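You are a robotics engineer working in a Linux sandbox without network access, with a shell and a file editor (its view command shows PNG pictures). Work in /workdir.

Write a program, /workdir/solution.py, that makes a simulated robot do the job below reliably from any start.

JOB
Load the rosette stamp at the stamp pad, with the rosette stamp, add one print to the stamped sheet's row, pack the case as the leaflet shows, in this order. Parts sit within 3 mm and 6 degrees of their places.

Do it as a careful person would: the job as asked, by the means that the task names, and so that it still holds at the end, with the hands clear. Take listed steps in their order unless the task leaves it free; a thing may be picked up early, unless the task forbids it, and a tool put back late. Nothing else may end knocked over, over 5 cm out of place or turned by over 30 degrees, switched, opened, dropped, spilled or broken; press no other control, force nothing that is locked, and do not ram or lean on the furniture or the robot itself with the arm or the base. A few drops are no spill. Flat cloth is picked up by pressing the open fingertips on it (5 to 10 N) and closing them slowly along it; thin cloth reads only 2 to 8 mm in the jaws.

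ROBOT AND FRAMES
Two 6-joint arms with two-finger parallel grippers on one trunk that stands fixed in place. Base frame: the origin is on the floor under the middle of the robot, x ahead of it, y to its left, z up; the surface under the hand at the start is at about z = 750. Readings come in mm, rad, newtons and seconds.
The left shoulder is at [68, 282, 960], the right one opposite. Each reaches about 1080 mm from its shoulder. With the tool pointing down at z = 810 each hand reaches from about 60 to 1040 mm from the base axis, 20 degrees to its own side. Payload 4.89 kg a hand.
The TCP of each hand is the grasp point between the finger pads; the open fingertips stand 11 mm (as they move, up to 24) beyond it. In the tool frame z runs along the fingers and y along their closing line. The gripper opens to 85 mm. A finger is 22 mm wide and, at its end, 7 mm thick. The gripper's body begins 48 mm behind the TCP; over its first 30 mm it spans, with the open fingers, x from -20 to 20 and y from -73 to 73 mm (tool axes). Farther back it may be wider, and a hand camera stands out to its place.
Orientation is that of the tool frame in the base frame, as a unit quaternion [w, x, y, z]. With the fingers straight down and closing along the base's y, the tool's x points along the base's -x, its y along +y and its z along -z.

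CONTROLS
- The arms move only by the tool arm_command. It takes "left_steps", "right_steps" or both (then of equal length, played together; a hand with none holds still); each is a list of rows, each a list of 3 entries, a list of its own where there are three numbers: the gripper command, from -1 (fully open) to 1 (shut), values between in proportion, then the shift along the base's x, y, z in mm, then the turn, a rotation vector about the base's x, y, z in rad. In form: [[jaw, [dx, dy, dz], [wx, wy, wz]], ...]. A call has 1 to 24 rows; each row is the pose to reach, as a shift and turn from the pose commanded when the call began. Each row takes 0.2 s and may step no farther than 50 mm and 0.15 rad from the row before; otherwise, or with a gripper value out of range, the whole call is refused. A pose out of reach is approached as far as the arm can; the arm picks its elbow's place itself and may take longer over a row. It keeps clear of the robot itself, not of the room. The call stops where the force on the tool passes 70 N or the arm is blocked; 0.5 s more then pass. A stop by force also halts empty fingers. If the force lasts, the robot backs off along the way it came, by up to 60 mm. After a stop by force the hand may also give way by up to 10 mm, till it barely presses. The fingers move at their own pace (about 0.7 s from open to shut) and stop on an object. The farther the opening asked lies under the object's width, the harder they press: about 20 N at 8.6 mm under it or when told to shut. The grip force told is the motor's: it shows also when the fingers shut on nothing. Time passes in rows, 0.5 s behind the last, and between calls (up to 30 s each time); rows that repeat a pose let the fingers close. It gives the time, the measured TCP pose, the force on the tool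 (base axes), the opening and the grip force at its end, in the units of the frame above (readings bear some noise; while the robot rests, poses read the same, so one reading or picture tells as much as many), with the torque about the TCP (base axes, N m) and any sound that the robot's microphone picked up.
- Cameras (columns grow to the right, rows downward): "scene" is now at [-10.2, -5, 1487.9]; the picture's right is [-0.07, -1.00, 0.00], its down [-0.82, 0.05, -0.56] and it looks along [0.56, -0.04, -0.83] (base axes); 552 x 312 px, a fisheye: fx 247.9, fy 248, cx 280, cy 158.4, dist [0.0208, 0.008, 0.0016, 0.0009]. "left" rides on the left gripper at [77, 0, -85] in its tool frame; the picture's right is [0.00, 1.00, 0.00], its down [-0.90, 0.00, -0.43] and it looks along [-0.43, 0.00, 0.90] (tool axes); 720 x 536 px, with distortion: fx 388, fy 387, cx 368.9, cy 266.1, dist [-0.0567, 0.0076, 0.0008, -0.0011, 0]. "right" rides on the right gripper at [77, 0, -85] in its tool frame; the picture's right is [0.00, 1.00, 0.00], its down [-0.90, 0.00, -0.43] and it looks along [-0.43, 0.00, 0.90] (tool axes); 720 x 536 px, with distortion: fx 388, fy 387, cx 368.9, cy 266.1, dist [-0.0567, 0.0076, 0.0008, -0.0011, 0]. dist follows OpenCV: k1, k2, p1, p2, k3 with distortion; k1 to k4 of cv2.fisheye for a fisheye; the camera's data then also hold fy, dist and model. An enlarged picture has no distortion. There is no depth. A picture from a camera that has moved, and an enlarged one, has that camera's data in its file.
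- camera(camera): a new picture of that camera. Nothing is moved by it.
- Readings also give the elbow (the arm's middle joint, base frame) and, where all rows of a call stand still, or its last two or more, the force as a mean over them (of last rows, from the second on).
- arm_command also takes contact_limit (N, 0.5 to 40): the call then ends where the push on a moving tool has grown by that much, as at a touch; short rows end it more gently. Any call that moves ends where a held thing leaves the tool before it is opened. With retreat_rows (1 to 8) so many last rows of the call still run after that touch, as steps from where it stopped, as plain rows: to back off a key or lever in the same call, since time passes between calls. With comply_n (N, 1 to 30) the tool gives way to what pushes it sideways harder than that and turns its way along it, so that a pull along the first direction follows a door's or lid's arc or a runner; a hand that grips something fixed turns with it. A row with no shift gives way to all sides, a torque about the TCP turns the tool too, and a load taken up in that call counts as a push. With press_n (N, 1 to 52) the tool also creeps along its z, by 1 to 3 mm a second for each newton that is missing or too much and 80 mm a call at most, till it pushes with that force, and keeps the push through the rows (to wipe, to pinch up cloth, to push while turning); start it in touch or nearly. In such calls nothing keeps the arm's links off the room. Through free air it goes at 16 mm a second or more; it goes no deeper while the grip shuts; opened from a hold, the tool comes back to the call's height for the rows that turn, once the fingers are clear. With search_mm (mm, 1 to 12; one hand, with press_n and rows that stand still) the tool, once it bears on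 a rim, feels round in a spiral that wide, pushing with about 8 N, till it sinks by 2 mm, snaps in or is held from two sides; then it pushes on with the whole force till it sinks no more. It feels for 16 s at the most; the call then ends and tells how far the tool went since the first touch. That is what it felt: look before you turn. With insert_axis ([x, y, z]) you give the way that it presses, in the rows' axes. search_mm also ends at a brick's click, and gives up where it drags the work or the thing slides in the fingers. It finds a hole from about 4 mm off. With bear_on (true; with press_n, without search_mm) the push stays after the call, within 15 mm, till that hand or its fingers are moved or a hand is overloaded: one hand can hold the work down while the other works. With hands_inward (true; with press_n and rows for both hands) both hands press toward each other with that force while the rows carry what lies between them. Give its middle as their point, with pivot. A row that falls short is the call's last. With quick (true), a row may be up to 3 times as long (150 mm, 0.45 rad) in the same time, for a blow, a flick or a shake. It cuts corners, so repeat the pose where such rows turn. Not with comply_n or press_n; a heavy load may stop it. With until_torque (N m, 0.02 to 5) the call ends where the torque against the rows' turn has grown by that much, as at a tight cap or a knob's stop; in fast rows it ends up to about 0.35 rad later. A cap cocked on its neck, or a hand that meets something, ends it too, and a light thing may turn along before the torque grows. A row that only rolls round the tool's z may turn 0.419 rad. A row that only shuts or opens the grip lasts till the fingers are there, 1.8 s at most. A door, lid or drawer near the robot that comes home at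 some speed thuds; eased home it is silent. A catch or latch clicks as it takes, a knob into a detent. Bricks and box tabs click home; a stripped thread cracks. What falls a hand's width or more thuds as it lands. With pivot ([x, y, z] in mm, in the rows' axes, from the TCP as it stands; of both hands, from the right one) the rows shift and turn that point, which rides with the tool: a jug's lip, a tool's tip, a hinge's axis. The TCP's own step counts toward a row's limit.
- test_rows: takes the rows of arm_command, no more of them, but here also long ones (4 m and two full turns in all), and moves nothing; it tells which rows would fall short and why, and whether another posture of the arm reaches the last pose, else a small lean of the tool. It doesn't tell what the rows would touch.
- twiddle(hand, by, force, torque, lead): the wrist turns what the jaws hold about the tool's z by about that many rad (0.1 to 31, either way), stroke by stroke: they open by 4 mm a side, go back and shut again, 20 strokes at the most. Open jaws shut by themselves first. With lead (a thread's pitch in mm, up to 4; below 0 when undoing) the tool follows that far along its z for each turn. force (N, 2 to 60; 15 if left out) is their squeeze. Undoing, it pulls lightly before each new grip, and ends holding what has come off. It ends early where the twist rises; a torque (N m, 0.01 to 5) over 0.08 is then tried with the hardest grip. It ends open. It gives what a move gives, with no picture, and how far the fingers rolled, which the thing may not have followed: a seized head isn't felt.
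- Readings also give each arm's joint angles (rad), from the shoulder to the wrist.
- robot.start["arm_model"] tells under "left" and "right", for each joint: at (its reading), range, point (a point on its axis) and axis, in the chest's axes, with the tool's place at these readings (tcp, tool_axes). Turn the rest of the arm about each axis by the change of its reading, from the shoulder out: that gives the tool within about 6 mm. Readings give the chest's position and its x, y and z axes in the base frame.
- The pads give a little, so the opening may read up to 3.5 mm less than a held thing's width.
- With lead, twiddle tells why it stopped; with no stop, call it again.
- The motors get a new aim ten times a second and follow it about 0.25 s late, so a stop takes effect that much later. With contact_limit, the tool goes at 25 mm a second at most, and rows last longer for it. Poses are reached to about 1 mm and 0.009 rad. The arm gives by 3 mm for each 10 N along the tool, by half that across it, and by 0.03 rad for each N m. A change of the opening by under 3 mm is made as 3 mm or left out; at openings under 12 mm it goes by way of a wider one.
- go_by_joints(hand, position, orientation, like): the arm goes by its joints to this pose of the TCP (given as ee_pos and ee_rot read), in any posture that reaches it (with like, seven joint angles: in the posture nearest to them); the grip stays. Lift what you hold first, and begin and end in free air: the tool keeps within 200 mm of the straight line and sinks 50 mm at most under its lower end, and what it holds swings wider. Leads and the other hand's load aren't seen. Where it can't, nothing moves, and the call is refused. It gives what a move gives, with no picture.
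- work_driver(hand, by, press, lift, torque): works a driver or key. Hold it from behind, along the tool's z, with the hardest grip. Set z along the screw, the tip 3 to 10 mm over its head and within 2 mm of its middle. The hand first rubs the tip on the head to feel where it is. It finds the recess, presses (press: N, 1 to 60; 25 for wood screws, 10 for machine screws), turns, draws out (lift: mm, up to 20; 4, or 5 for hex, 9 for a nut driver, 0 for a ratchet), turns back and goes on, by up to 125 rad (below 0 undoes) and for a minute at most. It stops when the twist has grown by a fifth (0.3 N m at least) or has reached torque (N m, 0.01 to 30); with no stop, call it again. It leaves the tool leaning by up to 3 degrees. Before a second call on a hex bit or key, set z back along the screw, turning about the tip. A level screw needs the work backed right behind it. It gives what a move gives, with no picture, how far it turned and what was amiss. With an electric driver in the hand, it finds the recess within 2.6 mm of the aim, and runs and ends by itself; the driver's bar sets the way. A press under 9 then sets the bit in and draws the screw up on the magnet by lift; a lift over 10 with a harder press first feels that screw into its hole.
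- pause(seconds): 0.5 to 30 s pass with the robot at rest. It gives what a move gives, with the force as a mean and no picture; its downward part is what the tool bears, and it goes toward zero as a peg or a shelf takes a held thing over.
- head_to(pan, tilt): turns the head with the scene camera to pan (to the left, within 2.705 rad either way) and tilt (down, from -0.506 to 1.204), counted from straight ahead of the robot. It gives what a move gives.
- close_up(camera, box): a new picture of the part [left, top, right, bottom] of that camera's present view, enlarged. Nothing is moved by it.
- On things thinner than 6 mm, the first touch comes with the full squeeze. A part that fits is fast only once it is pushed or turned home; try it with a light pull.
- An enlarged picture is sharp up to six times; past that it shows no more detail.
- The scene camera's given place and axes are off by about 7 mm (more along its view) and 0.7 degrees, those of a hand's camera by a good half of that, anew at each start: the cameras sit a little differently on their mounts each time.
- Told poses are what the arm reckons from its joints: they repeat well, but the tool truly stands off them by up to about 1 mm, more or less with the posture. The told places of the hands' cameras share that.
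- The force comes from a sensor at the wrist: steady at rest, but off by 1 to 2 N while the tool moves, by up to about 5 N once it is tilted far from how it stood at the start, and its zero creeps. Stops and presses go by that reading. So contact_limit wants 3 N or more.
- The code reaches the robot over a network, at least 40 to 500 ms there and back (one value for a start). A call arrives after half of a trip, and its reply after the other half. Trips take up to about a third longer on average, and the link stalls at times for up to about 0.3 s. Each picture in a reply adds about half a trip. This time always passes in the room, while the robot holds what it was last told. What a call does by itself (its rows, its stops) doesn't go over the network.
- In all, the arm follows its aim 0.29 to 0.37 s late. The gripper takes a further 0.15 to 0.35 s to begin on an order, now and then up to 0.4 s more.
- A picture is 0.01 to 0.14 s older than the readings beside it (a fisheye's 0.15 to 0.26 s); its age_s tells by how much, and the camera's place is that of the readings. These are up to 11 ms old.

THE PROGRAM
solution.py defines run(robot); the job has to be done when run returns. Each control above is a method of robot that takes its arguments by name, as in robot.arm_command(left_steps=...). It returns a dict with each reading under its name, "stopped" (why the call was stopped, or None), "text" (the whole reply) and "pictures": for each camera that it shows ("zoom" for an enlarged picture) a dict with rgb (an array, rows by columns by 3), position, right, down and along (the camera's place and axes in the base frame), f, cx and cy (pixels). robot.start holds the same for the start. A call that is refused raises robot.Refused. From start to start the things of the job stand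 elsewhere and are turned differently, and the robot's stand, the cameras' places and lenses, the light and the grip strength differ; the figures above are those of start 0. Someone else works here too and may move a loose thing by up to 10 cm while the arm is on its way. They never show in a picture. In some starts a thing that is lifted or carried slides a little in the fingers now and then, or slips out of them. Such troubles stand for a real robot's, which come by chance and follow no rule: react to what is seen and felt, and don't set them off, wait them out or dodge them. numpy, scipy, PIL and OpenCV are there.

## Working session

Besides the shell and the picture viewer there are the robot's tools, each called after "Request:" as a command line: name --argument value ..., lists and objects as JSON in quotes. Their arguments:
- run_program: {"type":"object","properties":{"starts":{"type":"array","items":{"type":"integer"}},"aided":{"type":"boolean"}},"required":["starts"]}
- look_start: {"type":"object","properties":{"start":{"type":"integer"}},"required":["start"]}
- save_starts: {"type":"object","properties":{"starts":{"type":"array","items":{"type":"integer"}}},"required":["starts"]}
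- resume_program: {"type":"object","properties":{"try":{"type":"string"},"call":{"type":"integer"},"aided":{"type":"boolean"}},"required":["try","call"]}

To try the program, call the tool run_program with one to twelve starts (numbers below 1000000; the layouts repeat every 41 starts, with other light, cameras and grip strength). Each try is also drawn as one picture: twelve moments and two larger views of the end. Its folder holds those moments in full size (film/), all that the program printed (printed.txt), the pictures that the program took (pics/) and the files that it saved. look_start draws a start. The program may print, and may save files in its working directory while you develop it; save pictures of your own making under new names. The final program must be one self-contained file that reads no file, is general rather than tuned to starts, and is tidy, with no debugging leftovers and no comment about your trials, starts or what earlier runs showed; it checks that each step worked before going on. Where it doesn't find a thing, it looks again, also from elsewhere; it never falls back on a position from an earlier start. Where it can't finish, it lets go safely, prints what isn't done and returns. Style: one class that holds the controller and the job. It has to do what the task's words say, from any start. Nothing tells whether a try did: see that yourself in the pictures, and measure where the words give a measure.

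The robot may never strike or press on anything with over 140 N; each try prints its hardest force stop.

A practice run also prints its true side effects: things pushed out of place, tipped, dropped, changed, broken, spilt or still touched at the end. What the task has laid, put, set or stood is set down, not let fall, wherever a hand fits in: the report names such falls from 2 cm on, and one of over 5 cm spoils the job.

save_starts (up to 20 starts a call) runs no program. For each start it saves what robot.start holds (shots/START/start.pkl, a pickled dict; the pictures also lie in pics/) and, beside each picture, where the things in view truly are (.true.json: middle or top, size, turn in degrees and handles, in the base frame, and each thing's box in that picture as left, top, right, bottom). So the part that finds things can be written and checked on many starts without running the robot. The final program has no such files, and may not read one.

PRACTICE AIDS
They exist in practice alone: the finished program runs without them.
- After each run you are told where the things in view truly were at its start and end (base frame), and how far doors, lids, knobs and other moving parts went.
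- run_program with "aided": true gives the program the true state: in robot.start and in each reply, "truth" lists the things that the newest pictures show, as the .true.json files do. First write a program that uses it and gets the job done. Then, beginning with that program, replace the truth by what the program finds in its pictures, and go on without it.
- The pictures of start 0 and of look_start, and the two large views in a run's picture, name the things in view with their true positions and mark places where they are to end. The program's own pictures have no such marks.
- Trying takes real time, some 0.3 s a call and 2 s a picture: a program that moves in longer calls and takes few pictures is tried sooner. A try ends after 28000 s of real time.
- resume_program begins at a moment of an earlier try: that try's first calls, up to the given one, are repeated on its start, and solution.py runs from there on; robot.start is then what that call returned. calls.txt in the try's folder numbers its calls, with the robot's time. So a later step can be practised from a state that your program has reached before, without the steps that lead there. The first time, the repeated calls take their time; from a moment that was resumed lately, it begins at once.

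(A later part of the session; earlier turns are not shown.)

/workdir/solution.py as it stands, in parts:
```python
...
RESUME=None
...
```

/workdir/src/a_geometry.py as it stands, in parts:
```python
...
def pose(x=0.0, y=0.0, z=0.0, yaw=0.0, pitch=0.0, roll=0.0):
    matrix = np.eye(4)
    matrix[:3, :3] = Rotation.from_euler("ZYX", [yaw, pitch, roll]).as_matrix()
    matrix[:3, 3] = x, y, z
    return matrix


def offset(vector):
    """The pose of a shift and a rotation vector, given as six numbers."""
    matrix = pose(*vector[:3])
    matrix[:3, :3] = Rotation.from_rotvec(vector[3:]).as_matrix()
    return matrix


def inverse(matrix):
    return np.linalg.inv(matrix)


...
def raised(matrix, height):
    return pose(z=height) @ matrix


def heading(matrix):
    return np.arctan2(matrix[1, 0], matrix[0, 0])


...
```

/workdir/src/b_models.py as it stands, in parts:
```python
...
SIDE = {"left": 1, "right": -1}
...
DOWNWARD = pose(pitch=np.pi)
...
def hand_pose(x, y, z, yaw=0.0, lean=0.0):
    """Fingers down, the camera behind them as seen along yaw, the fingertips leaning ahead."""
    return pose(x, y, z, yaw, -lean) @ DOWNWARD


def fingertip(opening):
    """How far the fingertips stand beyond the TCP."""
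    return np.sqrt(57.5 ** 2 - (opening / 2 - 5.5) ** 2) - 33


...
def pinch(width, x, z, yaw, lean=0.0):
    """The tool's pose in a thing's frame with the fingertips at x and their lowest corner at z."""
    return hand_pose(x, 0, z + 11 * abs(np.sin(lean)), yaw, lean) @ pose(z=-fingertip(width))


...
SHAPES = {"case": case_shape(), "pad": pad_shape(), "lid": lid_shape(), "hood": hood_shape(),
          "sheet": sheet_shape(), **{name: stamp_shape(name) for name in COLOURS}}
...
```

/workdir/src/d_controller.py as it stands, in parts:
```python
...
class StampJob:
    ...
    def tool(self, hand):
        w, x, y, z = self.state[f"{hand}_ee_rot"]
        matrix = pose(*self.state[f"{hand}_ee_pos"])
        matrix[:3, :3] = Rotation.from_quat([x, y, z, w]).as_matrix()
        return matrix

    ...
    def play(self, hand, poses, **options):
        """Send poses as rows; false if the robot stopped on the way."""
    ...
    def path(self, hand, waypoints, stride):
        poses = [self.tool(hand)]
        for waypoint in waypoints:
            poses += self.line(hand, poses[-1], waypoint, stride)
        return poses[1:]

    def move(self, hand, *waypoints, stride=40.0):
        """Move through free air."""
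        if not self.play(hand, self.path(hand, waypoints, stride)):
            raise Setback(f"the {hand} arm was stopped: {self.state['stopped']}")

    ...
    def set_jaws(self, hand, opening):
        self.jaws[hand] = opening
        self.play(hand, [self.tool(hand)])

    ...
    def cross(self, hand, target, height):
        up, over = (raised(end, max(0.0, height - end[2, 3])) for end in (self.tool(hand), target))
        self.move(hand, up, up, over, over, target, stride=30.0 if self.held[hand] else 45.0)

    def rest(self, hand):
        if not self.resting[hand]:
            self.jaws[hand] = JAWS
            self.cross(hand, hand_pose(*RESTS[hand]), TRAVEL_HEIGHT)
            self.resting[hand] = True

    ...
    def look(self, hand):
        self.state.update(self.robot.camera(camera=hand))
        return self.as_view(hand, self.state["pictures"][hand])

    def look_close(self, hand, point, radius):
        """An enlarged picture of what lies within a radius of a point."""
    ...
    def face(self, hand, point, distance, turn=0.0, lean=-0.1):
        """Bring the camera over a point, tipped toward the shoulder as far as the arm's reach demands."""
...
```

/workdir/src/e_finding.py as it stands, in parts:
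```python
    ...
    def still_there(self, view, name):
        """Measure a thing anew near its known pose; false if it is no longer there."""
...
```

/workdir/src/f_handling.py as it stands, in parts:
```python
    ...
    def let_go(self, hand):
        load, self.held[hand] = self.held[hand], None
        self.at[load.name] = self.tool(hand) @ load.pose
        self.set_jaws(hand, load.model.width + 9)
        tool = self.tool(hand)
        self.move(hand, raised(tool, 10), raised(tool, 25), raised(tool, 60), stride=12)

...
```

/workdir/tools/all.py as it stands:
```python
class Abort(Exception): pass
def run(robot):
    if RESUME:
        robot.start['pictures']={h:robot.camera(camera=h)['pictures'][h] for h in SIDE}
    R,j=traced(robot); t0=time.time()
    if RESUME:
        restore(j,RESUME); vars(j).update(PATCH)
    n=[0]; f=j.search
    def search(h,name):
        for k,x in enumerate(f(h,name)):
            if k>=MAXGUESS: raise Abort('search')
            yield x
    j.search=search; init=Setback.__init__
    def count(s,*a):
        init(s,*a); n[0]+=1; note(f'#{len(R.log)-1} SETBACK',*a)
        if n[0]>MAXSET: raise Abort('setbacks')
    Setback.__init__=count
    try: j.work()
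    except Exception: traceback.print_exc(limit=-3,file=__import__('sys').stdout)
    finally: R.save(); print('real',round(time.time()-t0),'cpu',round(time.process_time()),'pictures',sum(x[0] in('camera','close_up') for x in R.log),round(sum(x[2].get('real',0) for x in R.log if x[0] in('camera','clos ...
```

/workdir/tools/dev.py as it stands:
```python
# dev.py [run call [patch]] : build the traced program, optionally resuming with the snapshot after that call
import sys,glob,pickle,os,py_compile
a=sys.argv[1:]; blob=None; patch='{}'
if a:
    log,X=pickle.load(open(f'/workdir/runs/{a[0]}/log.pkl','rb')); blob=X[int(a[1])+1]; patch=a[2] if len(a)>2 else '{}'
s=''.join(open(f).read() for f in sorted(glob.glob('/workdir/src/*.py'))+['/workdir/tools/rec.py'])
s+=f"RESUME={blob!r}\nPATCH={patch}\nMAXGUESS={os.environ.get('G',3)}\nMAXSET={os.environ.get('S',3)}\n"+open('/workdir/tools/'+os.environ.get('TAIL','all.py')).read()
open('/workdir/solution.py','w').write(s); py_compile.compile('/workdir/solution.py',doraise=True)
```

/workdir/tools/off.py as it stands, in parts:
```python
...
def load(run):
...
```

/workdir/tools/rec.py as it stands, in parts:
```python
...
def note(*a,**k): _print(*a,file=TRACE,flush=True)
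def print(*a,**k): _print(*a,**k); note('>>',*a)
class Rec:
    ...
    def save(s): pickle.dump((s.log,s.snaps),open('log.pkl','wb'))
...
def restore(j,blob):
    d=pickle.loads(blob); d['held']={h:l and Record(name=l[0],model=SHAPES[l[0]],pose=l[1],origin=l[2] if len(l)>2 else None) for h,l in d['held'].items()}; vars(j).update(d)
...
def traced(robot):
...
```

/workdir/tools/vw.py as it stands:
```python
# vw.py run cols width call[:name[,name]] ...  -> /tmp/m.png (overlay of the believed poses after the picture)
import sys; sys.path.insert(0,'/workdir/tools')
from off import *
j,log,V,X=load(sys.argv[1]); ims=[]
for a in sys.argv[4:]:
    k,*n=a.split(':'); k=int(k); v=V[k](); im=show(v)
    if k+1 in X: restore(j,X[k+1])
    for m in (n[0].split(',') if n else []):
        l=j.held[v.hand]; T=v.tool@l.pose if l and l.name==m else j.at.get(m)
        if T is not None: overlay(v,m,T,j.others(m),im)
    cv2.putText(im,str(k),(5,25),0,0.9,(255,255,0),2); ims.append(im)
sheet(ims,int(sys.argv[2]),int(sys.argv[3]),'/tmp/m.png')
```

```bash
cd /workdir && cat > tools/x5.py <<'E'
def run(robot):
    robot.start['pictures']={h:robot.camera(camera=h)['pictures'][h] for h in SIDE}
    R,j=traced(robot); restore(j,RESUME); h='left'
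    def sh():
        c=np.array(R.T['stamped sheet']['own_corners'])[:,:2]; return c
    def rep(tag,c0):
        print(tag,j.tool(h)[:3,3]-seat[:3,3],'F',np.array(j.state[h+'_ft_force']),'sheet',(sh()-c0).ravel(),j.state['stopped'])
    k=0
    for rnd in range(3):
      for mode in 'ABCDE':
        x,y=(-15+25*(k%5),133.4-25*rnd); k+=1
        c=sh(); d=c[2]-c[1]; S=pose(*c.mean(0),750.3,np.arctan2(d[1],d[0])-np.pi/2)
        l=j.held[h]; w=S@pose(x,y); w=pose(*w[:3,3],heading(j.tool(h)@l.pose)); seat=w@inverse(l.pose)
        j.move(h,raised(seat,14),stride=30); j.move(h,raised(seat,3),stride=6)
        c0=sh(); t=j.tool(h); gap=t[2,3]-seat[2,3]
        if mode=='A': j.play(h,j.path(h,[seat,raised(seat,-1.8)],1.0),contact_limit=20)
        if mode=='B': j.play(h,j.path(h,[raised(t,-gap-1.8)],1.0))
        if mode=='C': j.play(h,[raised(t,-gap-5)])
        if mode=='D': j.play(h,[t]*7,press_n=10,insert_axis=[0,0,-1])
        if mode=='E':
            for q in range(5):
                j.play(h,[raised(j.tool(h),-1)]); rep(' e',c0)
        rep(mode,c0)
        j.move(h,raised(j.tool(h),14),stride=4); rep('  up',c0)
    j.face(h,(S@pose(30,110))[:3,3],220); j.look(h); R.save()
E
TAIL=x5.py python3 tools/dev.py 014_start1 80
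```

```text
(no output)
```

Request:
resume_program --try "014_start1" --call 80 --aided true

```text
start 1: the program ran to its end; ended at 266 s after 76 calls; force stops 0; side effects: lilac stamp is still touched; picture: runs/015_start1/film.png
truly, at the start (base frame, mm): rosette stamp middle [835.0, 108.0, 763.0], turned -130.0 degrees; stamp pad middle [925.0, 215.0, 757.0], turned -89.0 degrees; stamped sheet middle [772.0, -41.0, 750.0], its own corners [[624.0, 65.0, 750.0], [623.0, -145.0, 750.0], [920.0, -146.0, 750.0], [921.0, 64.0, 750.0]], 100% lying open; stamp case middle [552.0, -278.0, 756.0], turned -93.0 degrees; stamp pad lid middle [923.0, 215.0, 758.0], turned -89.0 degrees; star stamp middle [752.0, 164.0, 763.0], turned 61.0 degrees; heart stamp middle [876.0, -233.0, 767.0], turned -64.0 degrees; sun stamp middle [871.0, -279.0, 767.0], turned -100.0 degrees; moon stamp middle [873.0, -321.0, 767.0], turned -70.0 degrees; flower stamp middle [834.0, -233.0, 767.0], turned -63.0 degrees; arrow stamp middle [827.0, -319.0, 767.0], turned -80.0 degrees; clear hood middle [736.0, -277.0, 778.0], turned -89.0 degrees; drop stamp middle [828.0, -363.0, 767.0], turned -114.0 degrees; leaf stamp middle [827.0, -281.0, 767.0], turned -67.0 degrees; picture stamp tray middle [852.0, -299.0, 756.0], turned -92.0 degrees; tick stamp middle [871.0, -367.0, 767.0], turned -94.0 degrees
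truly, at the end (base frame, mm): rosette stamp middle [879.0, -128.0, 835.0], turned -120.0 degrees; stamped sheet middle [798.0, -45.0, 750.0], its own corners [[648.0, 59.0, 750.0], [650.0, -151.0, 750.0], [947.0, -148.0, 750.0], [945.0, 62.0, 750.0]], 100% lying open; stamp case middle [552.0, -278.0, 756.0], turned -93.0 degrees; stamp pad lid middle [539.0, -8.0, 756.0], turned -25.0 degrees; heart stamp middle [876.0, -233.0, 767.0], turned -64.0 degrees; sun stamp middle [871.0, -279.0, 767.0], turned -100.0 degrees; moon stamp middle [873.0, -321.0, 767.0], turned -70.0 degrees; flower stamp middle [834.0, -233.0, 767.0], turned -63.0 degrees; arrow stamp middle [827.0, -319.0, 767.0], turned -80.0 degrees; clear hood middle [736.0, -277.0, 778.0], turned -89.0 degrees; leaflet middle [1041.0, -112.0, 883.0], turned -90.0 degrees; leaf stamp middle [827.0, -281.0, 767.0], turned -67.0 degrees; picture stamp tray middle [852.0, -299.0, 756.0], turned -92.0 degrees; tick stamp middle [871.0, -367.0, 767.0], turned -94.0 degrees; drop stamp middle [828.0, -363.0, 767.0], turned -114.0 degrees; red ink pad lid middle [894.0, -495.0, 764.0], turned to -0.0 degrees (shut 0.0, open 125.0)
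truly, parts that move: red ink pad lid turns from 0 (shut) to 125 (open) degrees: -0 at the start, -0 to -0 on the way, -0 at the end
0.6  0.2  4.2] sheet [ 2. -1.  5. -1.  5.  2.  2.  2.] None
  up [-0.68 -0.37 12.  ] F [-0.5 -0.5  0.3] sheet [ 2. -1.  4. -1.  4.  2.  2.  2.] None
B [ 0.61 -0.09 -0.  ] F [-0.7 -0.3  4.7] sheet [ 4. -2.  9. -2.  9.  5.  4.  5.] None
  up [ 0.21 -0.09 11.5 ] F [-0.3 -0.6  0.3] sheet [ 4. -2.  9. -2.  9.  4.  4.  4.] None
C [-0.02  0.42 -0.5 ] F [-2.7  1.2  8.1] sheet [ 2.  3. -5.  3. -5. -7.  2. -7.] None
  up [-0.12  0.22  8.  ] F [-0.5 -0.8  0.1] sheet [ 3.  3. -4.  3. -4. -6.  2. -6.] None
D [ 0.21  0.08 -0.4 ] F [-0.6  0.3  9.7] sheet [ 5.  4. -1.  4. -1. -5.  6. -5.] None
  up [-0.69 -0.02  8.1 ] F [-0.2 -0.5  0.1] sheet [ 5.  4. -1.  5. -1. -5.  6. -5.] None
 e [-1.71 10.42  6.9 ] F [-0.1 -0.7  1. ] sheet [0. 0. 0. 0. 0. 0. 0. 0.] None
 e [-1.91 10.32  5.9 ] F [ 0.  -0.7  0.6] sheet [0. 0. 0. 0. 0. 0. 0. 0.] None
 e [-1.81 10.42  5.3 ] F [ 0.  -0.5  0.9] sheet [0. 0. 0. 0. 0. 0. 0. 0.] None
 e [-1.91 10.32  4.1 ] F [-0.5 -0.6  0.7] sheet [0. 0. 0. 0. 0. 0. 0. 0.] None
 e [-1.91 10.32  3.2 ] F [-0.4 -0.4  0.8] sheet [0. 0. 0. 0. 0. 0. 0. 0.] None
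E [-1.91 10.32  3.2 ] F [-0.4 -0.4  0.8] sheet [0. 0. 0. 0. 0. 0. 0. 0.] None
  up [-1.81 10.42 17.7 ] F [-0.5 -0.7  0.4] sheet [0. 0. 0. 0. 0. 0. 0. 0.] None
A [-0.19 -0.11 -0.2 ] F [-0.8 -0.3  3.7] sheet [0. 0. 0. 0. 0. 0. 0. 0.] None
  up [ 0.31 -0.61 12.  ] F [-0.6 -0.5  0.3] sheet [0. 0. 0. 0. 0. 0. 0. 0.] None
B [ 0.47 -0.04 -0.2 ] F [-0.7 -0.3  3.6] sheet [ 4. -2.  9. -3.  9.  5.  4.  5.] None
  up [ 0.17  0.16 11.7 ] F [-0.2 -0.5  0. ] sheet [ 4. -2.  9. -3.  9.  5.  4.  5.] None
C [-0.09 -0.03 -0.3 ] F [-2.7  0.7  8.3] sheet [ 6.  4. -3.  4. -4. -9.  3. -9.] None
  up [-0.39 -0.13  8.7 ] F [-0.3 -0.7  0.3] sheet [ 3.  2. -3.  3. -4. -7.  3. -7.] None
D [ 0.39 -0.05 -0.4 ] F [-2.6  0.8  9.6] sheet [ 0. -6. 11. -7. 12. 10.  0. 10.] None
  up [-0.31  0.45  6.6 ] F [-0.3 -0.3  0.2] sheet [ 0. -6. 11. -7. 12. 10.  0. 10.] None
 e [0.46 0.01 1.4 ] F [ 0.1 -0.8  1.1] sheet [0. 0. 0. 0. 0. 0. 0. 0.] None
 e [0.46 0.21 0.5 ] F [-0.6 -0.8  0.8] sheet [0. 0. 0. 0. 0. 0. 0. 0.] None
 e [ 0.36  0.11 -0.1 ] F [-0.8 -0.6  1.6] sheet [ 0. -2.  2. -2.  1.  1.  0.  1.] None
 e [ 0.26  0.11 -0.1 ] F [-1.  -0.6  2.7] sheet [ 0. -2.  2. -2.  1.  1.  0.  1.] None
 e [ 0.26  0.01 -0.2 ] F [-1.5 -0.1  4.5] sheet [ 0. -2.  2. -2.  1.  1.  0.  1.] None
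E [ 0.26  0.01 -0.2 ] F [-1.5 -0.1  4.5] sheet [ 0. -2.  2. -2.  1.  1.  0.  1.] None
  up [ 0.26  0.11 11.7 ] F [-0.7 -0.6 -0.2] sheet [-1. -2.  1. -2.  1.  1. -1.  1.] None
```

```bash
cd /workdir && cat > tools/x5.py <<'E'
def run(robot):
    robot.start['pictures']={h:robot.camera(camera=h)['pictures'][h] for h in SIDE}
    R,j=traced(robot); restore(j,RESUME); h='left'
    def sh(): return np.array(R.T['stamped sheet']['own_corners'])[:,:2]
    def fr():
        c=sh(); d=c[2]-c[1]; return pose(*c.mean(0),750.3,np.arctan2(d[1],d[0])-np.pi/2)
    def one(mode,x,y):
        l=j.held[h]; w=fr()@pose(x,y); w=pose(*w[:3,3],heading(j.tool(h)@l.pose)); seat=w@inverse(l.pose)
        j.move(h,raised(seat,14),stride=30); j.move(h,raised(seat,3 if mode!='S' else 1.5),stride=6)
        c0=sh(); t=j.tool(h); gap=t[2,3]-seat[2,3]
        if mode=='B': j.play(h,j.path(h,[raised(t,-gap-4)],1.0))
        if mode=='S': j.play(h,j.path(h,[raised(t,-gap-1.2)],0.12)); j.move(h,raised(j.tool(h),-3),stride=1)
        if mode=='D': j.play(h,[t]*7,press_n=10,insert_axis=[0,0,-1])
        a=sh()-c0; F=np.array(j.state[h+'_ft_force'])
        j.move(h,raised(j.tool(h),14),stride=4); print(mode,F,a[2:].ravel(),(sh()-c0)[2:].ravel(),j.state['right_ft_force'])
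    for k in range(5): one('S',-15-18*k if k else -15,133.4-25*(k>0))
    r='right'; c0=sh(); T=fr()@pose(70,-105); T=hand_pose(T[0,3],T[1,3],750+fingertip(85),heading(fr())+np.pi/2)
    j.cross(r,raised(T,25),875); j.move(r,raised(T,3),stride=6); j.play(r,[j.tool(r)]*5,press_n=8,bear_on=True)
    print('held',j.tool(r)[:3,3]-T[:3,3],j.state['right_ft_force'],(sh()-c0).ravel(),j.state['stopped'])
    for k in range(8): one('BD'[k%2],10-25*(k%4),83-25*(k//4))
    c0=sh(); j.move(r,raised(j.tool(r),15),stride=3); print('let',(sh()-c0).ravel()); j.rest('right'); j.resting['right']=False; j.rest('right')
    j.face(h,(fr()@pose(-30,95))[:3,3],220); j.look_close(h,(fr()@pose(-30,95))[:3,3],70); R.save()
E
TAIL=x5.py python3 tools/dev.py 014_start1 80
```

```text
(no output)
```

Request:
resume_program --try "014_start1" --call 80 --aided true

```text
start 1: the program ran to its end; ended at 293 s after 68 calls; force stops 0; side effects: lilac stamp is still touched; picture: runs/016_start1/film.png
truly, at the start (base frame, mm): rosette stamp middle [835.0, 108.0, 763.0], turned -130.0 degrees; stamp pad middle [925.0, 215.0, 757.0], turned -89.0 degrees; stamped sheet middle [772.0, -41.0, 750.0], its own corners [[624.0, 65.0, 750.0], [623.0, -145.0, 750.0], [920.0, -146.0, 750.0], [921.0, 64.0, 750.0]], 100% lying open; stamp case middle [552.0, -278.0, 756.0], turned -93.0 degrees; stamp pad lid middle [923.0, 215.0, 758.0], turned -89.0 degrees; star stamp middle [752.0, 164.0, 763.0], turned 61.0 degrees; heart stamp middle [876.0, -233.0, 767.0], turned -64.0 degrees; sun stamp middle [871.0, -279.0, 767.0], turned -100.0 degrees; moon stamp middle [873.0, -321.0, 767.0], turned -70.0 degrees; flower stamp middle [834.0, -233.0, 767.0], turned -63.0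 degrees; arrow stamp middle [827.0, -319.0, 767.0], turned -80.0 degrees; clear hood middle [736.0, -277.0, 778.0], turned -89.0 degrees; drop stamp middle [828.0, -363.0, 767.0], turned -114.0 degrees; leaf stamp middle [827.0, -281.0, 767.0], turned -67.0 degrees; picture stamp tray middle [852.0, -299.0, 756.0], turned -92.0 degrees; tick stamp middle [871.0, -367.0, 767.0], turned -94.0 degrees
truly, at the end (base frame, mm): rosette stamp middle [879.0, -16.0, 856.0], turned -109.0 degrees; stamp pad middle [554.0, 104.0, 757.0], turned -25.0 degrees; stamped sheet middle [785.0, -42.0, 752.0], its own corners [[641.0, 70.0, 750.0], [632.0, -140.0, 750.0], [928.0, -153.0, 753.0], [936.0, 56.0, 751.0]], 100% lying open; stamp case middle [552.0, -278.0, 756.0], turned -93.0 degrees; stamp pad lid middle [539.0, -8.0, 756.0], turned -25.0 degrees; heart stamp middle [876.0, -233.0, 767.0], turned -64.0 degrees; sun stamp middle [871.0, -279.0, 767.0], turned -100.0 degrees; flower stamp middle [834.0, -233.0, 767.0], turned -63.0 degrees; clear hood middle [738.0, -278.0, 778.0], turned -90.0 degrees; leaflet middle [1041.0, -112.0, 883.0], turned -90.0 degrees; picture stamp tray middle [852.0, -299.0, 756.0], turned -92.0 degrees; drop stamp middle [828.0, -363.0, 767.0], turned -114.0 degrees; tick stamp middle [871.0, -367.0, 767.0], turned -94.0 degrees; rocker blotter middle [630.0, -715.0, 778.0], turned -84.0 degrees
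truly, parts that move: red ink pad lid turns from 0 (shut) to 125 (open) degrees: -0 at the start, -0 to -0 on the way, -0 at the end
S [-1.5  0.   7.6] [3. 2. 1. 2.] [2. 1. 1. 1.] [-0.5, -0.1, 0.0]
S [-1.6 -0.1  8.3] [13.  9.  7.  9.] [13.  9.  7.  9.] [-0.4, -0.2, 0.1]
S [-1.1  0.2  8.6] [ -8. -10.  -1. -10.] [ -8. -10.  -1. -10.] [-0.3, 0.2, -0.1]
S [-1.2 -0.8  6.4] [5. 5. 2. 5.] [4. 4. 2. 4.] [-0.5, 0.4, 0.1]
S [-1.5 -0.2  6.3] [1. 1. 1. 1.] [1. 1. 1. 1.] [0.0, 0.3, -0.3]
held [-0.24  0.35 -0.51] [-1.6, 1.4, 7.2] [0. 0. 0. 0. 0. 0. 0. 0.] None
B [-0.8 -0.4  7.2] [ 4. 12. -6. 11.] [ 1.  3. -1.  3.] [-2.3, 1.4, 9.1]
D [-1.9  0.5  9.7] [-3. -6.  3. -8.] [-1. -3.  1. -3.] [-1.7, 1.4, 7.1]
B [-1.2  0.   7. ] [-15. -22.   4. -26.] [0. 1. 0. 0.] [-2.1, 1.5, 8.9]
D [-3.5  0.8  9.8] [0. 0. 1. 0.] [0. 0. 0. 0.] [-1.5, 1.4, 7.4]
B [-1.5  0.3  7.4] [ -9. -24.  10. -25.] [ -4. -12.   5. -13.] [-2.1, -0.5, 8.8]
D [-2.8  0.6 10.6] [0. 3. 1. 2.] [0. 1. 0. 0.] [0.7, 1.4, 8.6]
B [-1.3  0.   7.3] [-9. -9.  0. -9.] [ 2.  1. -2.  2.] [0.5, -0.3, 8.9]
D [-2.   0.   9.4] [ -6. -12.   5. -12.] [-1. -2.  1. -1.] [0.6, 0.9, 8.5]
let [-1.  1.  0.  1. -1.  0. -1.  0.]
```

```bash
cd /workdir && ls runs/016_start1/pics | tail -5; ls runs/016_start1/film; cat > /tmp/p.py <<'E'
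import sys; sys.path.insert(0,'/workdir/tools')
from off import *
j,log,V,X=load('016_start1')
for k,(n,ar,r) in enumerate(log):
    t=[t for t in r.get('truth') or [] if t['name']=='stamped sheet']
    if k>24 and k<50: print(k,n,list(r['pictures']),r.get('left_ee_pos'),r.get('right_ee_pos'),t and (t[0]['own_corners'],t[0]['top_z']))
E
python3 /tmp/p.py; python3 tools/vw.py 016_start1 1 900 $(python3 -c "
import pickle;print(len(pickle.load(open('runs/016_start1/log.pkl','rb'))[0])-1)")
```

```text
104_left.png
105_right.json
105_right.png
180_zoom.json
180_zoom.png
00_165s.png
01_178s.png
02_189s.png
03_200s.png
04_212s.png
05_224s.png
06_224s.png
07_237s.png
08_251s.png
09_265s.png
10_279s.png
11_293s.png
25 arm_command [] [884.8, 53.2, 787.0] [329.3, -659.7, 1049.9] ([[634.0, 68.0, 750.0], [635.0, -142.0, 750.0], [932.0, -141.0, 750.0], [931.0, 69.0, 750.0]], 750.0)
26 arm_command [] [884.8, 53.2, 786.9] [329.2, -659.7, 1050.0] ([[634.0, 68.0, 750.0], [635.0, -142.0, 750.0], [932.0, -141.0, 750.0], [931.0, 69.0, 750.0]], 750.0)
27 arm_command [] [884.5, 53.0, 796.9] [329.4, -659.7, 1049.9] ([[634.0, 68.0, 750.0], [635.0, -142.0, 750.0], [932.0, -141.0, 750.0], [931.0, 69.0, 750.0]], 750.0)
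28 arm_command [] [884.6, 52.8, 797.0] [678.0, -107.0, 786.3] ([[634.0, 68.0, 750.0], [635.0, -142.0, 750.0], [932.0, -141.0, 750.0], [931.0, 69.0, 750.0]], 750.0)
29 arm_command [] [884.5, 53.0, 797.1] [677.9, -106.9, 763.7] ([[634.0, 68.0, 750.0], [635.0, -142.0, 750.0], [932.0, -141.0, 750.0], [931.0, 69.0, 750.0]], 750.0)
30 arm_command [] [884.4, 53.1, 797.2] [678.0, -106.5, 760.5] ([[634.0, 68.0, 750.0], [635.0, -142.0, 750.0], [932.0, -141.0, 750.0], [931.0, 69.0, 750.0]], 750.0)
31 arm_command [] [860.6, -42.2, 800.9] [678.0, -106.6, 760.5] ([[634.0, 68.0, 750.0], [635.0, -142.0, 750.0], [932.0, -141.0, 750.0], [931.0, 69.0, 750.0]], 750.0)
32 arm_command [] [860.3, -42.5, 790.2] [678.0, -106.5, 760.5] ([[634.0, 68.0, 750.0], [635.0, -142.0, 750.0], [932.0, -141.0, 750.0], [931.0, 69.0, 750.0]], 750.0)
33 arm_command [] [859.7, -42.8, 786.6] [678.2, -106.4, 760.5] ([[629.0, 65.0, 757.0], [639.0, -144.0, 751.0], [936.0, -129.0, 750.0], [925.0, 80.0, 751.0]], 759.0)
34 arm_command [] [860.2, -42.6, 796.4] [678.2, -106.6, 760.5] ([[633.0, 67.0, 750.0], [637.0, -143.0, 750.0], [933.0, -138.0, 755.0], [930.0, 72.0, 750.0]], 762.0)
35 arm_command [] [860.3, -15.8, 801.4] [678.2, -106.4, 760.5] ([[633.0, 67.0, 750.0], [637.0, -143.0, 750.0], [933.0, -138.0, 755.0], [930.0, 72.0, 750.0]], 762.0)
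36 arm_command [] [860.0, -15.1, 790.1] [678.2, -106.6, 760.5] ([[633.0, 67.0, 750.0], [637.0, -143.0, 750.0], [933.0, -138.0, 758.0], [930.0, 72.0, 750.0]], 763.0)
37 arm_command [] [860.2, -15.4, 786.8] [678.2, -106.4, 760.5] ([[636.0, 68.0, 752.0], [635.0, -142.0, 751.0], [930.0, -144.0, 764.0], [933.0, 64.0, 750.0]], 768.0)
38 arm_command [] [860.2, -15.2, 794.5] [678.3, -106.5, 760.5] ([[635.0, 68.0, 750.0], [636.0, -142.0, 750.0], [932.0, -141.0, 754.0], [931.0, 69.0, 754.0]], 761.0)
39 arm_command [] [860.5, 7.2, 801.0] [678.3, -106.3, 760.4] ([[635.0, 68.0, 750.0], [636.0, -142.0, 750.0], [932.0, -141.0, 754.0], [931.0, 69.0, 755.0]], 761.0)
40 arm_command [] [860.4, 7.3, 789.8] [678.3, -106.5, 760.5] ([[634.0, 67.0, 750.0], [636.0, -142.0, 750.0], [932.0, -141.0, 761.0], [931.0, 69.0, 750.0]], 765.0)
41 arm_command [] [860.5, 7.4, 786.8] [678.3, -106.7, 760.5] ([[640.0, 68.0, 750.0], [635.0, -141.0, 765.0], [917.0, -163.0, 765.0], [935.0, 43.0, 763.0]], 787.0)
42 arm_command [] [860.4, 7.8, 796.6] [678.3, -106.5, 760.5] ([[634.0, 67.0, 750.0], [636.0, -143.0, 750.0], [932.0, -140.0, 755.0], [931.0, 69.0, 761.0]], 764.0)
43 arm_command [] [859.8, 32.0, 801.2] [678.3, -106.5, 760.5] ([[634.0, 67.0, 750.0], [636.0, -143.0, 750.0], [932.0, -140.0, 755.0], [930.0, 69.0, 761.0]], 765.0)
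44 arm_command [] [860.1, 33.0, 789.9] [678.4, -106.6, 760.5] ([[634.0, 67.0, 750.0], [636.0, -143.0, 750.0], [932.0, -140.0, 764.0], [931.0, 69.0, 752.0]], 769.0)
45 arm_command [] [859.9, 32.9, 786.9] [678.5, -106.5, 760.5] ([[635.0, 68.0, 750.0], [636.0, -142.0, 750.0], [932.0, -140.0, 762.0], [932.0, 69.0, 750.0]], 768.0)
46 arm_command [] [859.8, 32.7, 795.2] [678.5, -106.5, 760.5] ([[635.0, 67.0, 750.0], [636.0, -142.0, 750.0], [932.0, -140.0, 756.0], [931.0, 69.0, 758.0]], 762.0)
47 arm_command [] [835.9, -42.2, 800.8] [678.5, -106.4, 760.4] ([[635.0, 67.0, 750.0], [636.0, -143.0, 750.0], [933.0, -140.0, 755.0], [931.0, 69.0, 760.0]], 764.0)
48 arm_command [] [835.6, -42.7, 790.4] [678.5, -106.6, 760.5] ([[635.0, 67.0, 750.0], [636.0, -142.0, 750.0], [933.0, -140.0, 755.0], [931.0, 69.0, 760.0]], 764.0)
49 arm_command [] [836.0, -42.5, 786.4] [678.5, -106.5, 760.5] ([[647.0, 69.0, 763.0], [631.0, -138.0, 766.0], [924.0, -164.0, 761.0], [941.0, 44.0, 763.0]], 771.0)
```

View /tmp/m.png

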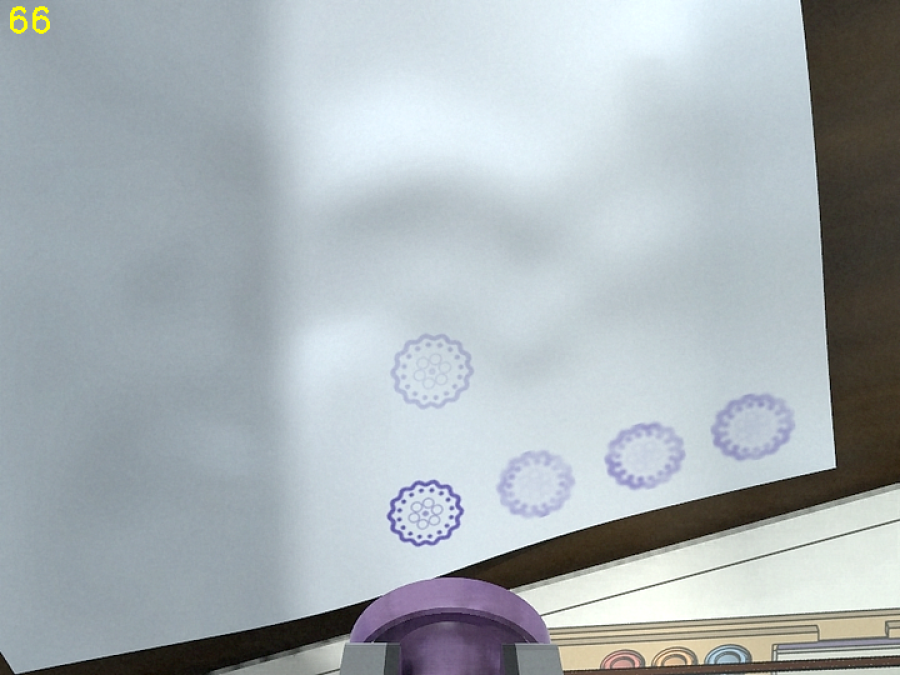

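```bash
cd /workdir
cat > tools/x5.py <<'E'
def run(robot):
    robot.start['pictures']={h:robot.camera(camera=h)['pictures'][h] for h in SIDE}
    R,j=traced(robot); restore(j,RESUME); h='left'
    def sh(): return np.array(R.T['stamped sheet']['own_corners'])[:,:2]
    def fr():
        c=sh(); d=c[2]-c[1]+c[3]-c[0]; return pose(*c.mean(0),750.3,np.arctan2(d[1],d[0])-np.pi/2)
    yaw=heading(j.tool(h)@j.held[h].pose)
    def one(tx,ty,x=-15,y=133.4):
        l=j.held[h]; w0=fr()@pose(x,y); w=pose(*w0[:3,3])@offset(np.r_[0,0,0,-ty/1000,tx/1000,0])@pose(yaw=yaw); seat=raised(w@inverse(l.pose),0.012*np.hypot(tx,ty))
        j.move(h,raised(seat,8),stride=8); j.move(h,raised(seat,2.5),stride=3)
        t=j.tool(h); gap=t[2,3]-seat[2,3]; out=''
        j.play(h,j.path(h,[raised(t,-gap-1.2)],1.0))
        for q in range(2):
            out+=f" | tilt {((j.tool(h)@l.pose)[:2,2]*1000).round()} F {np.array(j.state[h+'_ft_force'])} shift {((fr()@pose(x,y))[:2,3]-w0[:2,3]).round()}"
            if q==0: j.move(h,raised(j.tool(h),-3),stride=1.5)
        j.move(h,raised(j.tool(h),12),stride=4); note(tx,ty,out,((fr()@pose(x,y))[:2,3]-w0[:2,3]).round())
    for rnd in range(2):
        for tx,ty in ((0,0),(25,0),(-25,0),(0,25),(0,-25),(0,0),(10,0),(-10,0),(0,10),(0,-10)): one(tx,ty)
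    R.save()
E
TAIL=x5.py python3 tools/dev.py 014_start1 80
```

```text
(no output)
```

Request:
resume_program --try "014_start1" --call 80 --aided true

```text
start 1: the program ran to its end; ended at 312 s after 102 calls; force stops 0; side effects: lilac stamp is still touched; picture: runs/017_start1/film.png
truly, at the start (base frame, mm): rosette stamp middle [835.0, 108.0, 763.0], turned -130.0 degrees; stamp pad middle [925.0, 215.0, 757.0], turned -89.0 degrees; stamped sheet middle [772.0, -41.0, 750.0], its own corners [[624.0, 65.0, 750.0], [623.0, -145.0, 750.0], [920.0, -146.0, 750.0], [921.0, 64.0, 750.0]], 100% lying open; stamp case middle [552.0, -278.0, 756.0], turned -93.0 degrees; stamp pad lid middle [923.0, 215.0, 758.0], turned -89.0 degrees; star stamp middle [752.0, 164.0, 763.0], turned 61.0 degrees; heart stamp middle [876.0, -233.0, 767.0], turned -64.0 degrees; sun stamp middle [871.0, -279.0, 767.0], turned -100.0 degrees; moon stamp middle [873.0, -321.0, 767.0], turned -70.0 degrees; flower stamp middle [834.0, -233.0, 767.0], turned -63.0 degrees; arrow stamp middle [827.0, -319.0, 767.0], turned -80.0 degrees; clear hood middle [736.0, -277.0, 778.0], turned -89.0 degrees; drop stamp middle [828.0, -363.0, 767.0], turned -114.0 degrees; leaf stamp middle [827.0, -281.0, 767.0], turned -67.0 degrees; picture stamp tray middle [852.0, -299.0, 756.0], turned -92.0 degrees; tick stamp middle [871.0, -367.0, 767.0], turned -94.0 degrees
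truly, at the end (base frame, mm): rosette stamp middle [931.0, -16.0, 771.0], turned -121.0 degrees; stamp pad middle [554.0, 104.0, 757.0], turned -25.0 degrees; stamped sheet middle [797.0, -45.0, 750.0], its own corners [[650.0, 61.0, 750.0], [648.0, -149.0, 750.0], [945.0, -152.0, 750.0], [947.0, 58.0, 750.0]], 100% lying open; stamp case middle [552.0, -278.0, 756.0], turned -93.0 degrees; stamp pad lid middle [539.0, -8.0, 756.0], turned -25.0 degrees; heart stamp middle [876.0, -233.0, 767.0], turned -64.0 degrees; sun stamp middle [871.0, -279.0, 767.0], turned -100.0 degrees; flower stamp middle [834.0, -233.0, 767.0], turned -63.0 degrees; clear hood middle [736.0, -277.0, 778.0], turned -89.0 degrees; leaflet middle [1041.0, -112.0, 883.0], turned -90.0 degrees; picture stamp tray middle [852.0, -299.0, 756.0], turned -92.0 degrees; tick stamp middle [871.0, -367.0, 767.0], turned -94.0 degrees; drop stamp middle [828.0, -363.0, 767.0], turned -114.0 degrees; rocker blotter middle [630.0, -715.0, 778.0], turned -84.0 degrees; steel chase middle [1081.0, 396.0, 757.0], turned -81.0 degrees
```

```bash
cd /workdir && cat runs/017_start1/trace.txt
```

```text
0 0  | tilt [-3.  5.] F [-0.5 -0.8  3. ] shift [2. 2.] | tilt [-6.  3.] F [-1.4 -0.1  7.9] shift [2. 2.] [1. 2.]
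25 0  | tilt [21. -6.] F [-0.8 -0.4  2.6] shift [14.  3.] | tilt [19. -6.] F [-2.3  0.4  7.6] shift [18.  5.] [18.  5.]
-25 0  | tilt [-20.   5.] F [-0.2 -0.4  2.9] shift [-9. -5.] | tilt [-20.   5.] F [-0.9 -0.4  6.5] shift [-12.  -0.] [-12.  -3.]
0 25  | tilt [ 0. 31.] F [-0.7 -0.4  2.2] shift [ 7. 18.] | tilt [-2. 30.] F [-1.9 -0.1  7.4] shift [19. 49.] [19. 55.]
0 -25  | tilt [ -3. -23.] F [-0.4 -0.6  3.4] shift [-2. -5.] | tilt [ -5. -22.] F [-1.9  0.   8.1] shift [-4. -9.] [-4. -9.]
0 0  | tilt [0. 2.] F [-0.4 -0.6  2.8] shift [4. 2.] | tilt [-3.  5.] F [-1.7 -0.2  7.8] shift [4. 2.] [4. 2.]
10 0  | tilt [7. 2.] F [-0.7 -0.6  2.7] shift [-0. -0.] | tilt [7. 2.] F [-2.3 -0.1  7.5] shift [-0. -0.] [-0. -0.]
-10 0  | tilt [-8.  2.] F [-0.4 -0.8  1.7] shift [-3. -2.] | tilt [-10.   3.] F [-1.7  0.4  7.6] shift [-11. -11.] [-10. -10.]
0 10  | tilt [-1. 11.] F [ 0.  -0.7  2.9] shift [6. 8.] | tilt [-4.  9.] F [-0.9 -0.2  7.4] shift [6. 8.] [6. 6.]
0 -10  | tilt [-1. -9.] F [-0.2 -0.6  2.8] shift [ -2. -16.] | tilt [-5. -7.] F [-1.7  0.4  7.7] shift [ -6. -30.] [ -6. -30.]
0 0  | tilt [-3. -2.] F [-0.6  0.1  2.9] shift [-0. -4.] | tilt [-4.  1.] F [-2.   0.3  8.3] shift [-1. -3.] [ 1. -4.]
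25 0  | tilt [26.  5.] F [-0.6 -0.1  2. ] shift [10.  6.] | tilt [23.  8.] F [-2.4  0.6  7.6] shift [10.  6.] [10.  6.]
-25 0  | tilt [-29.   2.] F [-0.5 -0.5  3.3] shift [-13.  -8.] | tilt [-31.   4.] F [-0.8 -0.2  7.7] shift [-25. -12.] [-25. -12.]
0 25  | tilt [-3. 26.] F [-0.1 -0.5  2.2] shift [10. 13.] | tilt [-6. 25.] F [-1.6  0.1  7.7] shift [25. 32.] [25. 32.]
0 -25  | tilt [ -5. -24.] F [-0.2 -0.8  2.2] shift [-1. -9.] | tilt [ -0. -23.] F [-1.7 -0.4  6.8] shift [-1. -9.] [-1. -9.]
0 0  | tilt [-3.  5.] F [-0.5 -0.8  2.3] shift [1. 1.] | tilt [-5.  5.] F [-2.4  0.   7.7] shift [1. 1.] [ 1. -0.]
10 0  | tilt [7. 4.] F [-1.2 -0.7  3.5] shift [-0.  1.] | tilt [3. 5.] F [-2.2 -0.1  7.9] shift [-0.  1.] [0. 0.]
-10 0  | tilt [-8. -4.] F [-0.3 -0.5  3. ] shift [ -1. -14.] | tilt [-11.  -1.] F [-1.8  0.   8.1] shift [ -2. -23.] [ -2. -24.]
0 10  | tilt [2. 9.] F [-0.4 -0.7  3. ] shift [3. 2.] | tilt [ 1. 12.] F [-1.9  0.   7.9] shift [3. 2.] [3. 2.]
0 -10  | tilt [ -4. -12.] F [-0.9 -0.5  3.9] shift [ -0. -15.] | tilt [ -6. -11.] F [-1.7 -0.3  8.2] shift [ -1. -17.] [ -1. -16.]
```

```bash
cd /workdir
cat > tools/x5.py <<'E'
def run(robot):
    robot.start['pictures']={h:robot.camera(camera=h)['pictures'][h] for h in SIDE}
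    R,j=traced(robot); restore(j,RESUME); h='left'
    def sh(): return np.array(R.T['stamped sheet']['own_corners'])[:,:2]
    def fr():
        c=sh(); d=c[2]-c[1]+c[3]-c[0]; return pose(*c.mean(0),750.3,np.arctan2(d[1],d[0])-np.pi/2)
    yaw=heading(j.tool(h)@j.held[h].pose)
    def st(w0,x,y):
        t=R.T['rosette stamp']; return f"F {np.array(j.state[h+'_ft_force'])} M {np.array(j.state[h+'_moment'])} shift {((fr()@pose(x,y))[:2,3]-w0[:2,3]).round(1)} stamp {t['centre']} {t['tilt']}"
    def stand(x,y,press):
        l=j.held[h]; w0=fr()@pose(x,y); w=pose(*w0[:3,3],yaw); seat=w@inverse(l.pose)
        j.move(h,raised(seat,12),stride=12); j.move(h,raised(seat,4),stride=3); j.move(h,raised(seat,1.2),stride=1)
        note('over',j.tool(h)[:3,3]-seat[:3,3],st(w0,x,y)); grip=inverse(l.pose)
        j.let_go(h); note('let',st(w0,x,y)); j.still_there(j.look(h),'rosette')
        if press:
            S=j.at['rosette']; lean=0.25; az=heading(j.tool(h)@DOWNWARD)
            top=pose(*S[:2,3],777.3,az)@pinch(0,11*np.cos(lean),0,0,lean)
            j.jaws[h]=0; j.move(h,raised(top,14),stride=10); j.move(h,raised(top,3),stride=4)
            j.play(h,j.path(h,[raised(top,-1)],1.0)); note(' touch',j.tool(h)[:3,3]-top[:3,3],st(w0,x,y))
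            for q in range(3):
                j.move(h,raised(j.tool(h),-1.4),stride=1); note(' more',j.tool(h)[:3,3]-top[:3,3],st(w0,x,y))
            j.move(h,raised(j.tool(h),20),stride=3); note(' up',st(w0,x,y)); j.set_jaws(h,22)
        j.jaws[h]=22.3; T=j.at['rosette']@grip; j.move(h,raised(T,25),raised(T,12),T,stride=5); j.set_jaws(h,0.0)
        origin=j.at.pop('rosette'); j.held[h]=Record(name='rosette',model=SHAPES['rosette'],origin=origin,pose=inverse(j.tool(h))@origin)
        j.move(h,raised(j.tool(h),15),stride=5); note('picked',st(w0,x,y))
    stand(-15,100,False); stand(-15,133.4,True); stand(10,133.4,True); stand(-15,133.4,True)
    j.face(h,(fr()@pose(-20,115))[:3,3],200); j.look_close(h,(fr()@pose(-20,115))[:3,3],60)
    R.save()
E
TAIL=x5.py python3 tools/dev.py 014_start1 80
```

```text
(no output)
```

Request:
resume_program --try "014_start1" --call 80 --aided true

```text
start 1: the program ran to its end; ended at 263 s after 64 calls; force stops 0; side effects: lilac stamp is still touched; picture: runs/018_start1/film.png
truly, at the start (base frame, mm): rosette stamp middle [835.0, 108.0, 763.0], turned -130.0 degrees; stamp pad middle [925.0, 215.0, 757.0], turned -89.0 degrees; stamped sheet middle [772.0, -41.0, 750.0], its own corners [[624.0, 65.0, 750.0], [623.0, -145.0, 750.0], [920.0, -146.0, 750.0], [921.0, 64.0, 750.0]], 100% lying open; stamp case middle [552.0, -278.0, 756.0], turned -93.0 degrees; stamp pad lid middle [923.0, 215.0, 758.0], turned -89.0 degrees; star stamp middle [752.0, 164.0, 763.0], turned 61.0 degrees; heart stamp middle [876.0, -233.0, 767.0], turned -64.0 degrees; sun stamp middle [871.0, -279.0, 767.0], turned -100.0 degrees; moon stamp middle [873.0, -321.0, 767.0], turned -70.0 degrees; flower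 stamp middle [834.0, -233.0, 767.0], turned -63.0 degrees; arrow stamp middle [827.0, -319.0, 767.0], turned -80.0 degrees; clear hood middle [736.0, -277.0, 778.0], turned -89.0 degrees; drop stamp middle [828.0, -363.0, 767.0], turned -114.0 degrees; leaf stamp middle [827.0, -281.0, 767.0], turned -67.0 degrees; picture stamp tray middle [852.0, -299.0, 756.0], turned -92.0 degrees; tick stamp middle [871.0, -367.0, 767.0], turned -94.0 degrees
truly, at the end (base frame, mm): rosette stamp middle [890.0, -22.0, 838.0], turned -109.0 degrees; stamp pad middle [554.0, 104.0, 757.0], turned -25.0 degrees; stamped sheet middle [772.0, -41.0, 750.0], its own corners [[624.0, 65.0, 750.0], [623.0, -145.0, 750.0], [920.0, -146.0, 750.0], [921.0, 64.0, 750.0]], 100% lying open; stamp case middle [552.0, -278.0, 756.0], turned -93.0 degrees; stamp pad lid middle [539.0, -8.0, 756.0], turned -25.0 degrees; heart stamp middle [876.0, -233.0, 767.0], turned -64.0 degrees; sun stamp middle [871.0, -279.0, 767.0], turned -100.0 degrees; moon stamp middle [873.0, -321.0, 767.0], turned -70.0 degrees; flower stamp middle [834.0, -233.0, 767.0], turned -63.0 degrees; clear hood middle [736.0, -277.0, 778.0], turned -89.0 degrees; leaflet middle [1041.0, -112.0, 883.0], turned -90.0 degrees; picture stamp tray middle [852.0, -299.0, 756.0], turned -92.0 degrees; tick stamp middle [871.0, -367.0, 767.0], turned -94.0 degrees; drop stamp middle [828.0, -363.0, 767.0], turned -114.0 degrees; rocker blotter middle [630.0, -715.0, 778.0], turned -84.0 degrees
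truly, parts that move: red ink pad lid turns from 0 (shut) to 125 (open) degrees: -0 at the start, -0 to -0 on the way, -0 at the end
```

```bash
cd /workdir && cat runs/018_start1/trace.txt; python3 tools/vw.py 018_start1 1 800 $(python3 -c "
import pickle;print(len(pickle.load(open('runs/018_start1/log.pkl','rb'))[0])-1)")
```

```text
over [-0.09 -0.85  1.3 ] F [-0.1 -0.6  0.7] M [0.06 0.   0.  ] shift [0. 0.] stamp [871.0, -26.0, 765.0] 1
let F [ 0.  -0.2  0.4] M [ 0.02  0.   -0.01] shift [0. 0.] stamp [872.0, -26.0, 764.0] 0
#6 t178  still rosette True ([872.3 -26.5 749.9 | 59.5 t0.0] 0.80) true [872.0, -26.0] 750.0 -121.0 t0
picked F [-0.5 -0.5  0.2] M [ 0.04 -0.06  0.04] shift [0. 0.] stamp [872.0, -26.0, 779.0] 0
over [-0.05  0.37  0.56] F [-0.4 -0.6  1. ] M [ 0.08 -0.03  0.03] shift [0. 0.] stamp [905.0, -25.0, 765.0] 1
let F [-0.3 -0.5  0.1] M [ 0.07 -0.07  0.02] shift [0. 0.] stamp [905.0, -25.0, 764.0] 0
#15 t192  still rosette True ([905.2 -25.8 750.0 | 59.3 t0.0] 0.95) true [905.0, -25.0] 750.0 -121.0 t0
 touch [ 0.21  0.03 -0.6 ] F [-0.6 -0.7  3.5] M [ 0.11 -0.03  0.03] shift [0. 0.] stamp [905.0, -25.0, 763.0] 0
 more [ 0.21  0.03 -0.6 ] F [-0.6 -0.5  4.9] M [ 0.07 -0.03  0.03] shift [0. 0.] stamp [905.0, -25.0, 763.0] 0
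 more [ 0.11  0.03 -0.7 ] F [-1.2 -0.1  7.9] M [0.07 0.01 0.04] shift [0. 0.] stamp [905.0, -25.0, 763.0] 0
 more [ 0.11  0.03 -0.7 ] F [-1.6  0.   9.6] M [0.09 0.02 0.04] shift [0. 0.] stamp [905.0, -25.0, 763.0] 0
 up F [-0.6 -0.3  0.5] M [ 0.04 -0.09  0.03] shift [0. 0.] stamp [905.0, -25.0, 764.0] 0
picked F [-0.1 -0.6  0.1] M [ 0.06 -0.02  0.01] shift [0. 0.] stamp [904.0, -26.0, 779.0] 1
over [-0.04 -0.63  1.04] F [-0.4 -0.5  0.7] M [ 0.06 -0.03  0.03] shift [0. 0.] stamp [905.0, -51.0, 765.0] 1
let F [-0.5 -0.2  0.1] M [ 0.01 -0.08 -0.01] shift [0. 0.] stamp [905.0, -51.0, 764.0] 0
#32 t217  still rosette True ([905.3 -51.5 750.1 | 59.3 t0.0] 0.85) true [905.0, -51.0] 750.0 -120.0 t0
 touch [ 0.24  0.18 -0.4 ] F [-0.6 -0.5  1.3] M [ 0.06 -0.04  0.02] shift [0. 0.] stamp [905.0, -51.0, 763.0] 0
 more [ 0.24  0.18 -0.5 ] F [-1.   0.   4.3] M [0.03 0.01 0.02] shift [0. 0.] stamp [905.0, -51.0, 763.0] 0
 more [ 0.24  0.18 -0.6 ] F [-1.1  0.1  5.8] M [0.05 0.05 0.02] shift [0. 0.] stamp [905.0, -51.0, 763.0] 0
 more [ 0.24  0.18 -0.6 ] F [-1.5  0.1  7.2] M [0.07 0.03 0.02] shift [0. 0.] stamp [905.0, -51.0, 763.0] 0
 up F [-0.4 -0.2  0.4] M [ 0.   -0.06  0.01] shift [0. 0.] stamp [905.0, -51.0, 764.0] 0
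picked F [-0.8 -0.4  0.4] M [ 0.05 -0.12  0.03] shift [0. 0.] stamp [905.0, -51.0, 779.0] 0
over [-0.06 -0.78  0.98] F [-0.3 -0.4  0.3] M [ 0.04 -0.04  0.02] shift [0. 0.] stamp [905.0, -26.0, 765.0] 0
let F [ 0.  -0.3  0.4] M [ 0.03 -0.01  0.  ] shift [0. 0.] stamp [905.0, -26.0, 764.0] 0
#49 t243  still rosette True ([905.1 -26.9 750.0 | 59.3 t0.0] 0.95) true [905.0, -26.0] 750.0 -120.0 t0
 touch [ 0.05 -0.24 -0.5 ] F [-0.8 -0.6  2. ] M [ 0.06 -0.04  0.03] shift [0. 0.] stamp [905.0, -26.0, 763.0] 0
 more [-0.05 -0.24 -0.6 ] F [-0.7 -0.5  4.4] M [ 0.05 -0.01  0.02] shift [0. 0.] stamp [905.0, -26.0, 763.0] 0
 more [-0.05 -0.24 -0.6 ] F [-0.9 -0.3  6. ] M [0.05 0.02 0.02] shift [0. 0.] stamp [905.0, -26.0, 763.0] 0
 more [-0.05 -0.24 -0.7 ] F [-1.6 -0.3  8.9] M [0.12 0.03 0.05] shift [0. 0.] stamp [905.0, -26.0, 763.0] 0
 up F [-0.1 -0.3  0.2] M [0.01 0.   0.  ] shift [0. 0.] stamp [905.0, -26.0, 764.0] 0
picked F [-0.6 -0.6  0.3] M [ 0.07 -0.08  0.03] shift [0. 0.] stamp [905.0, -26.0, 779.0] 0
```

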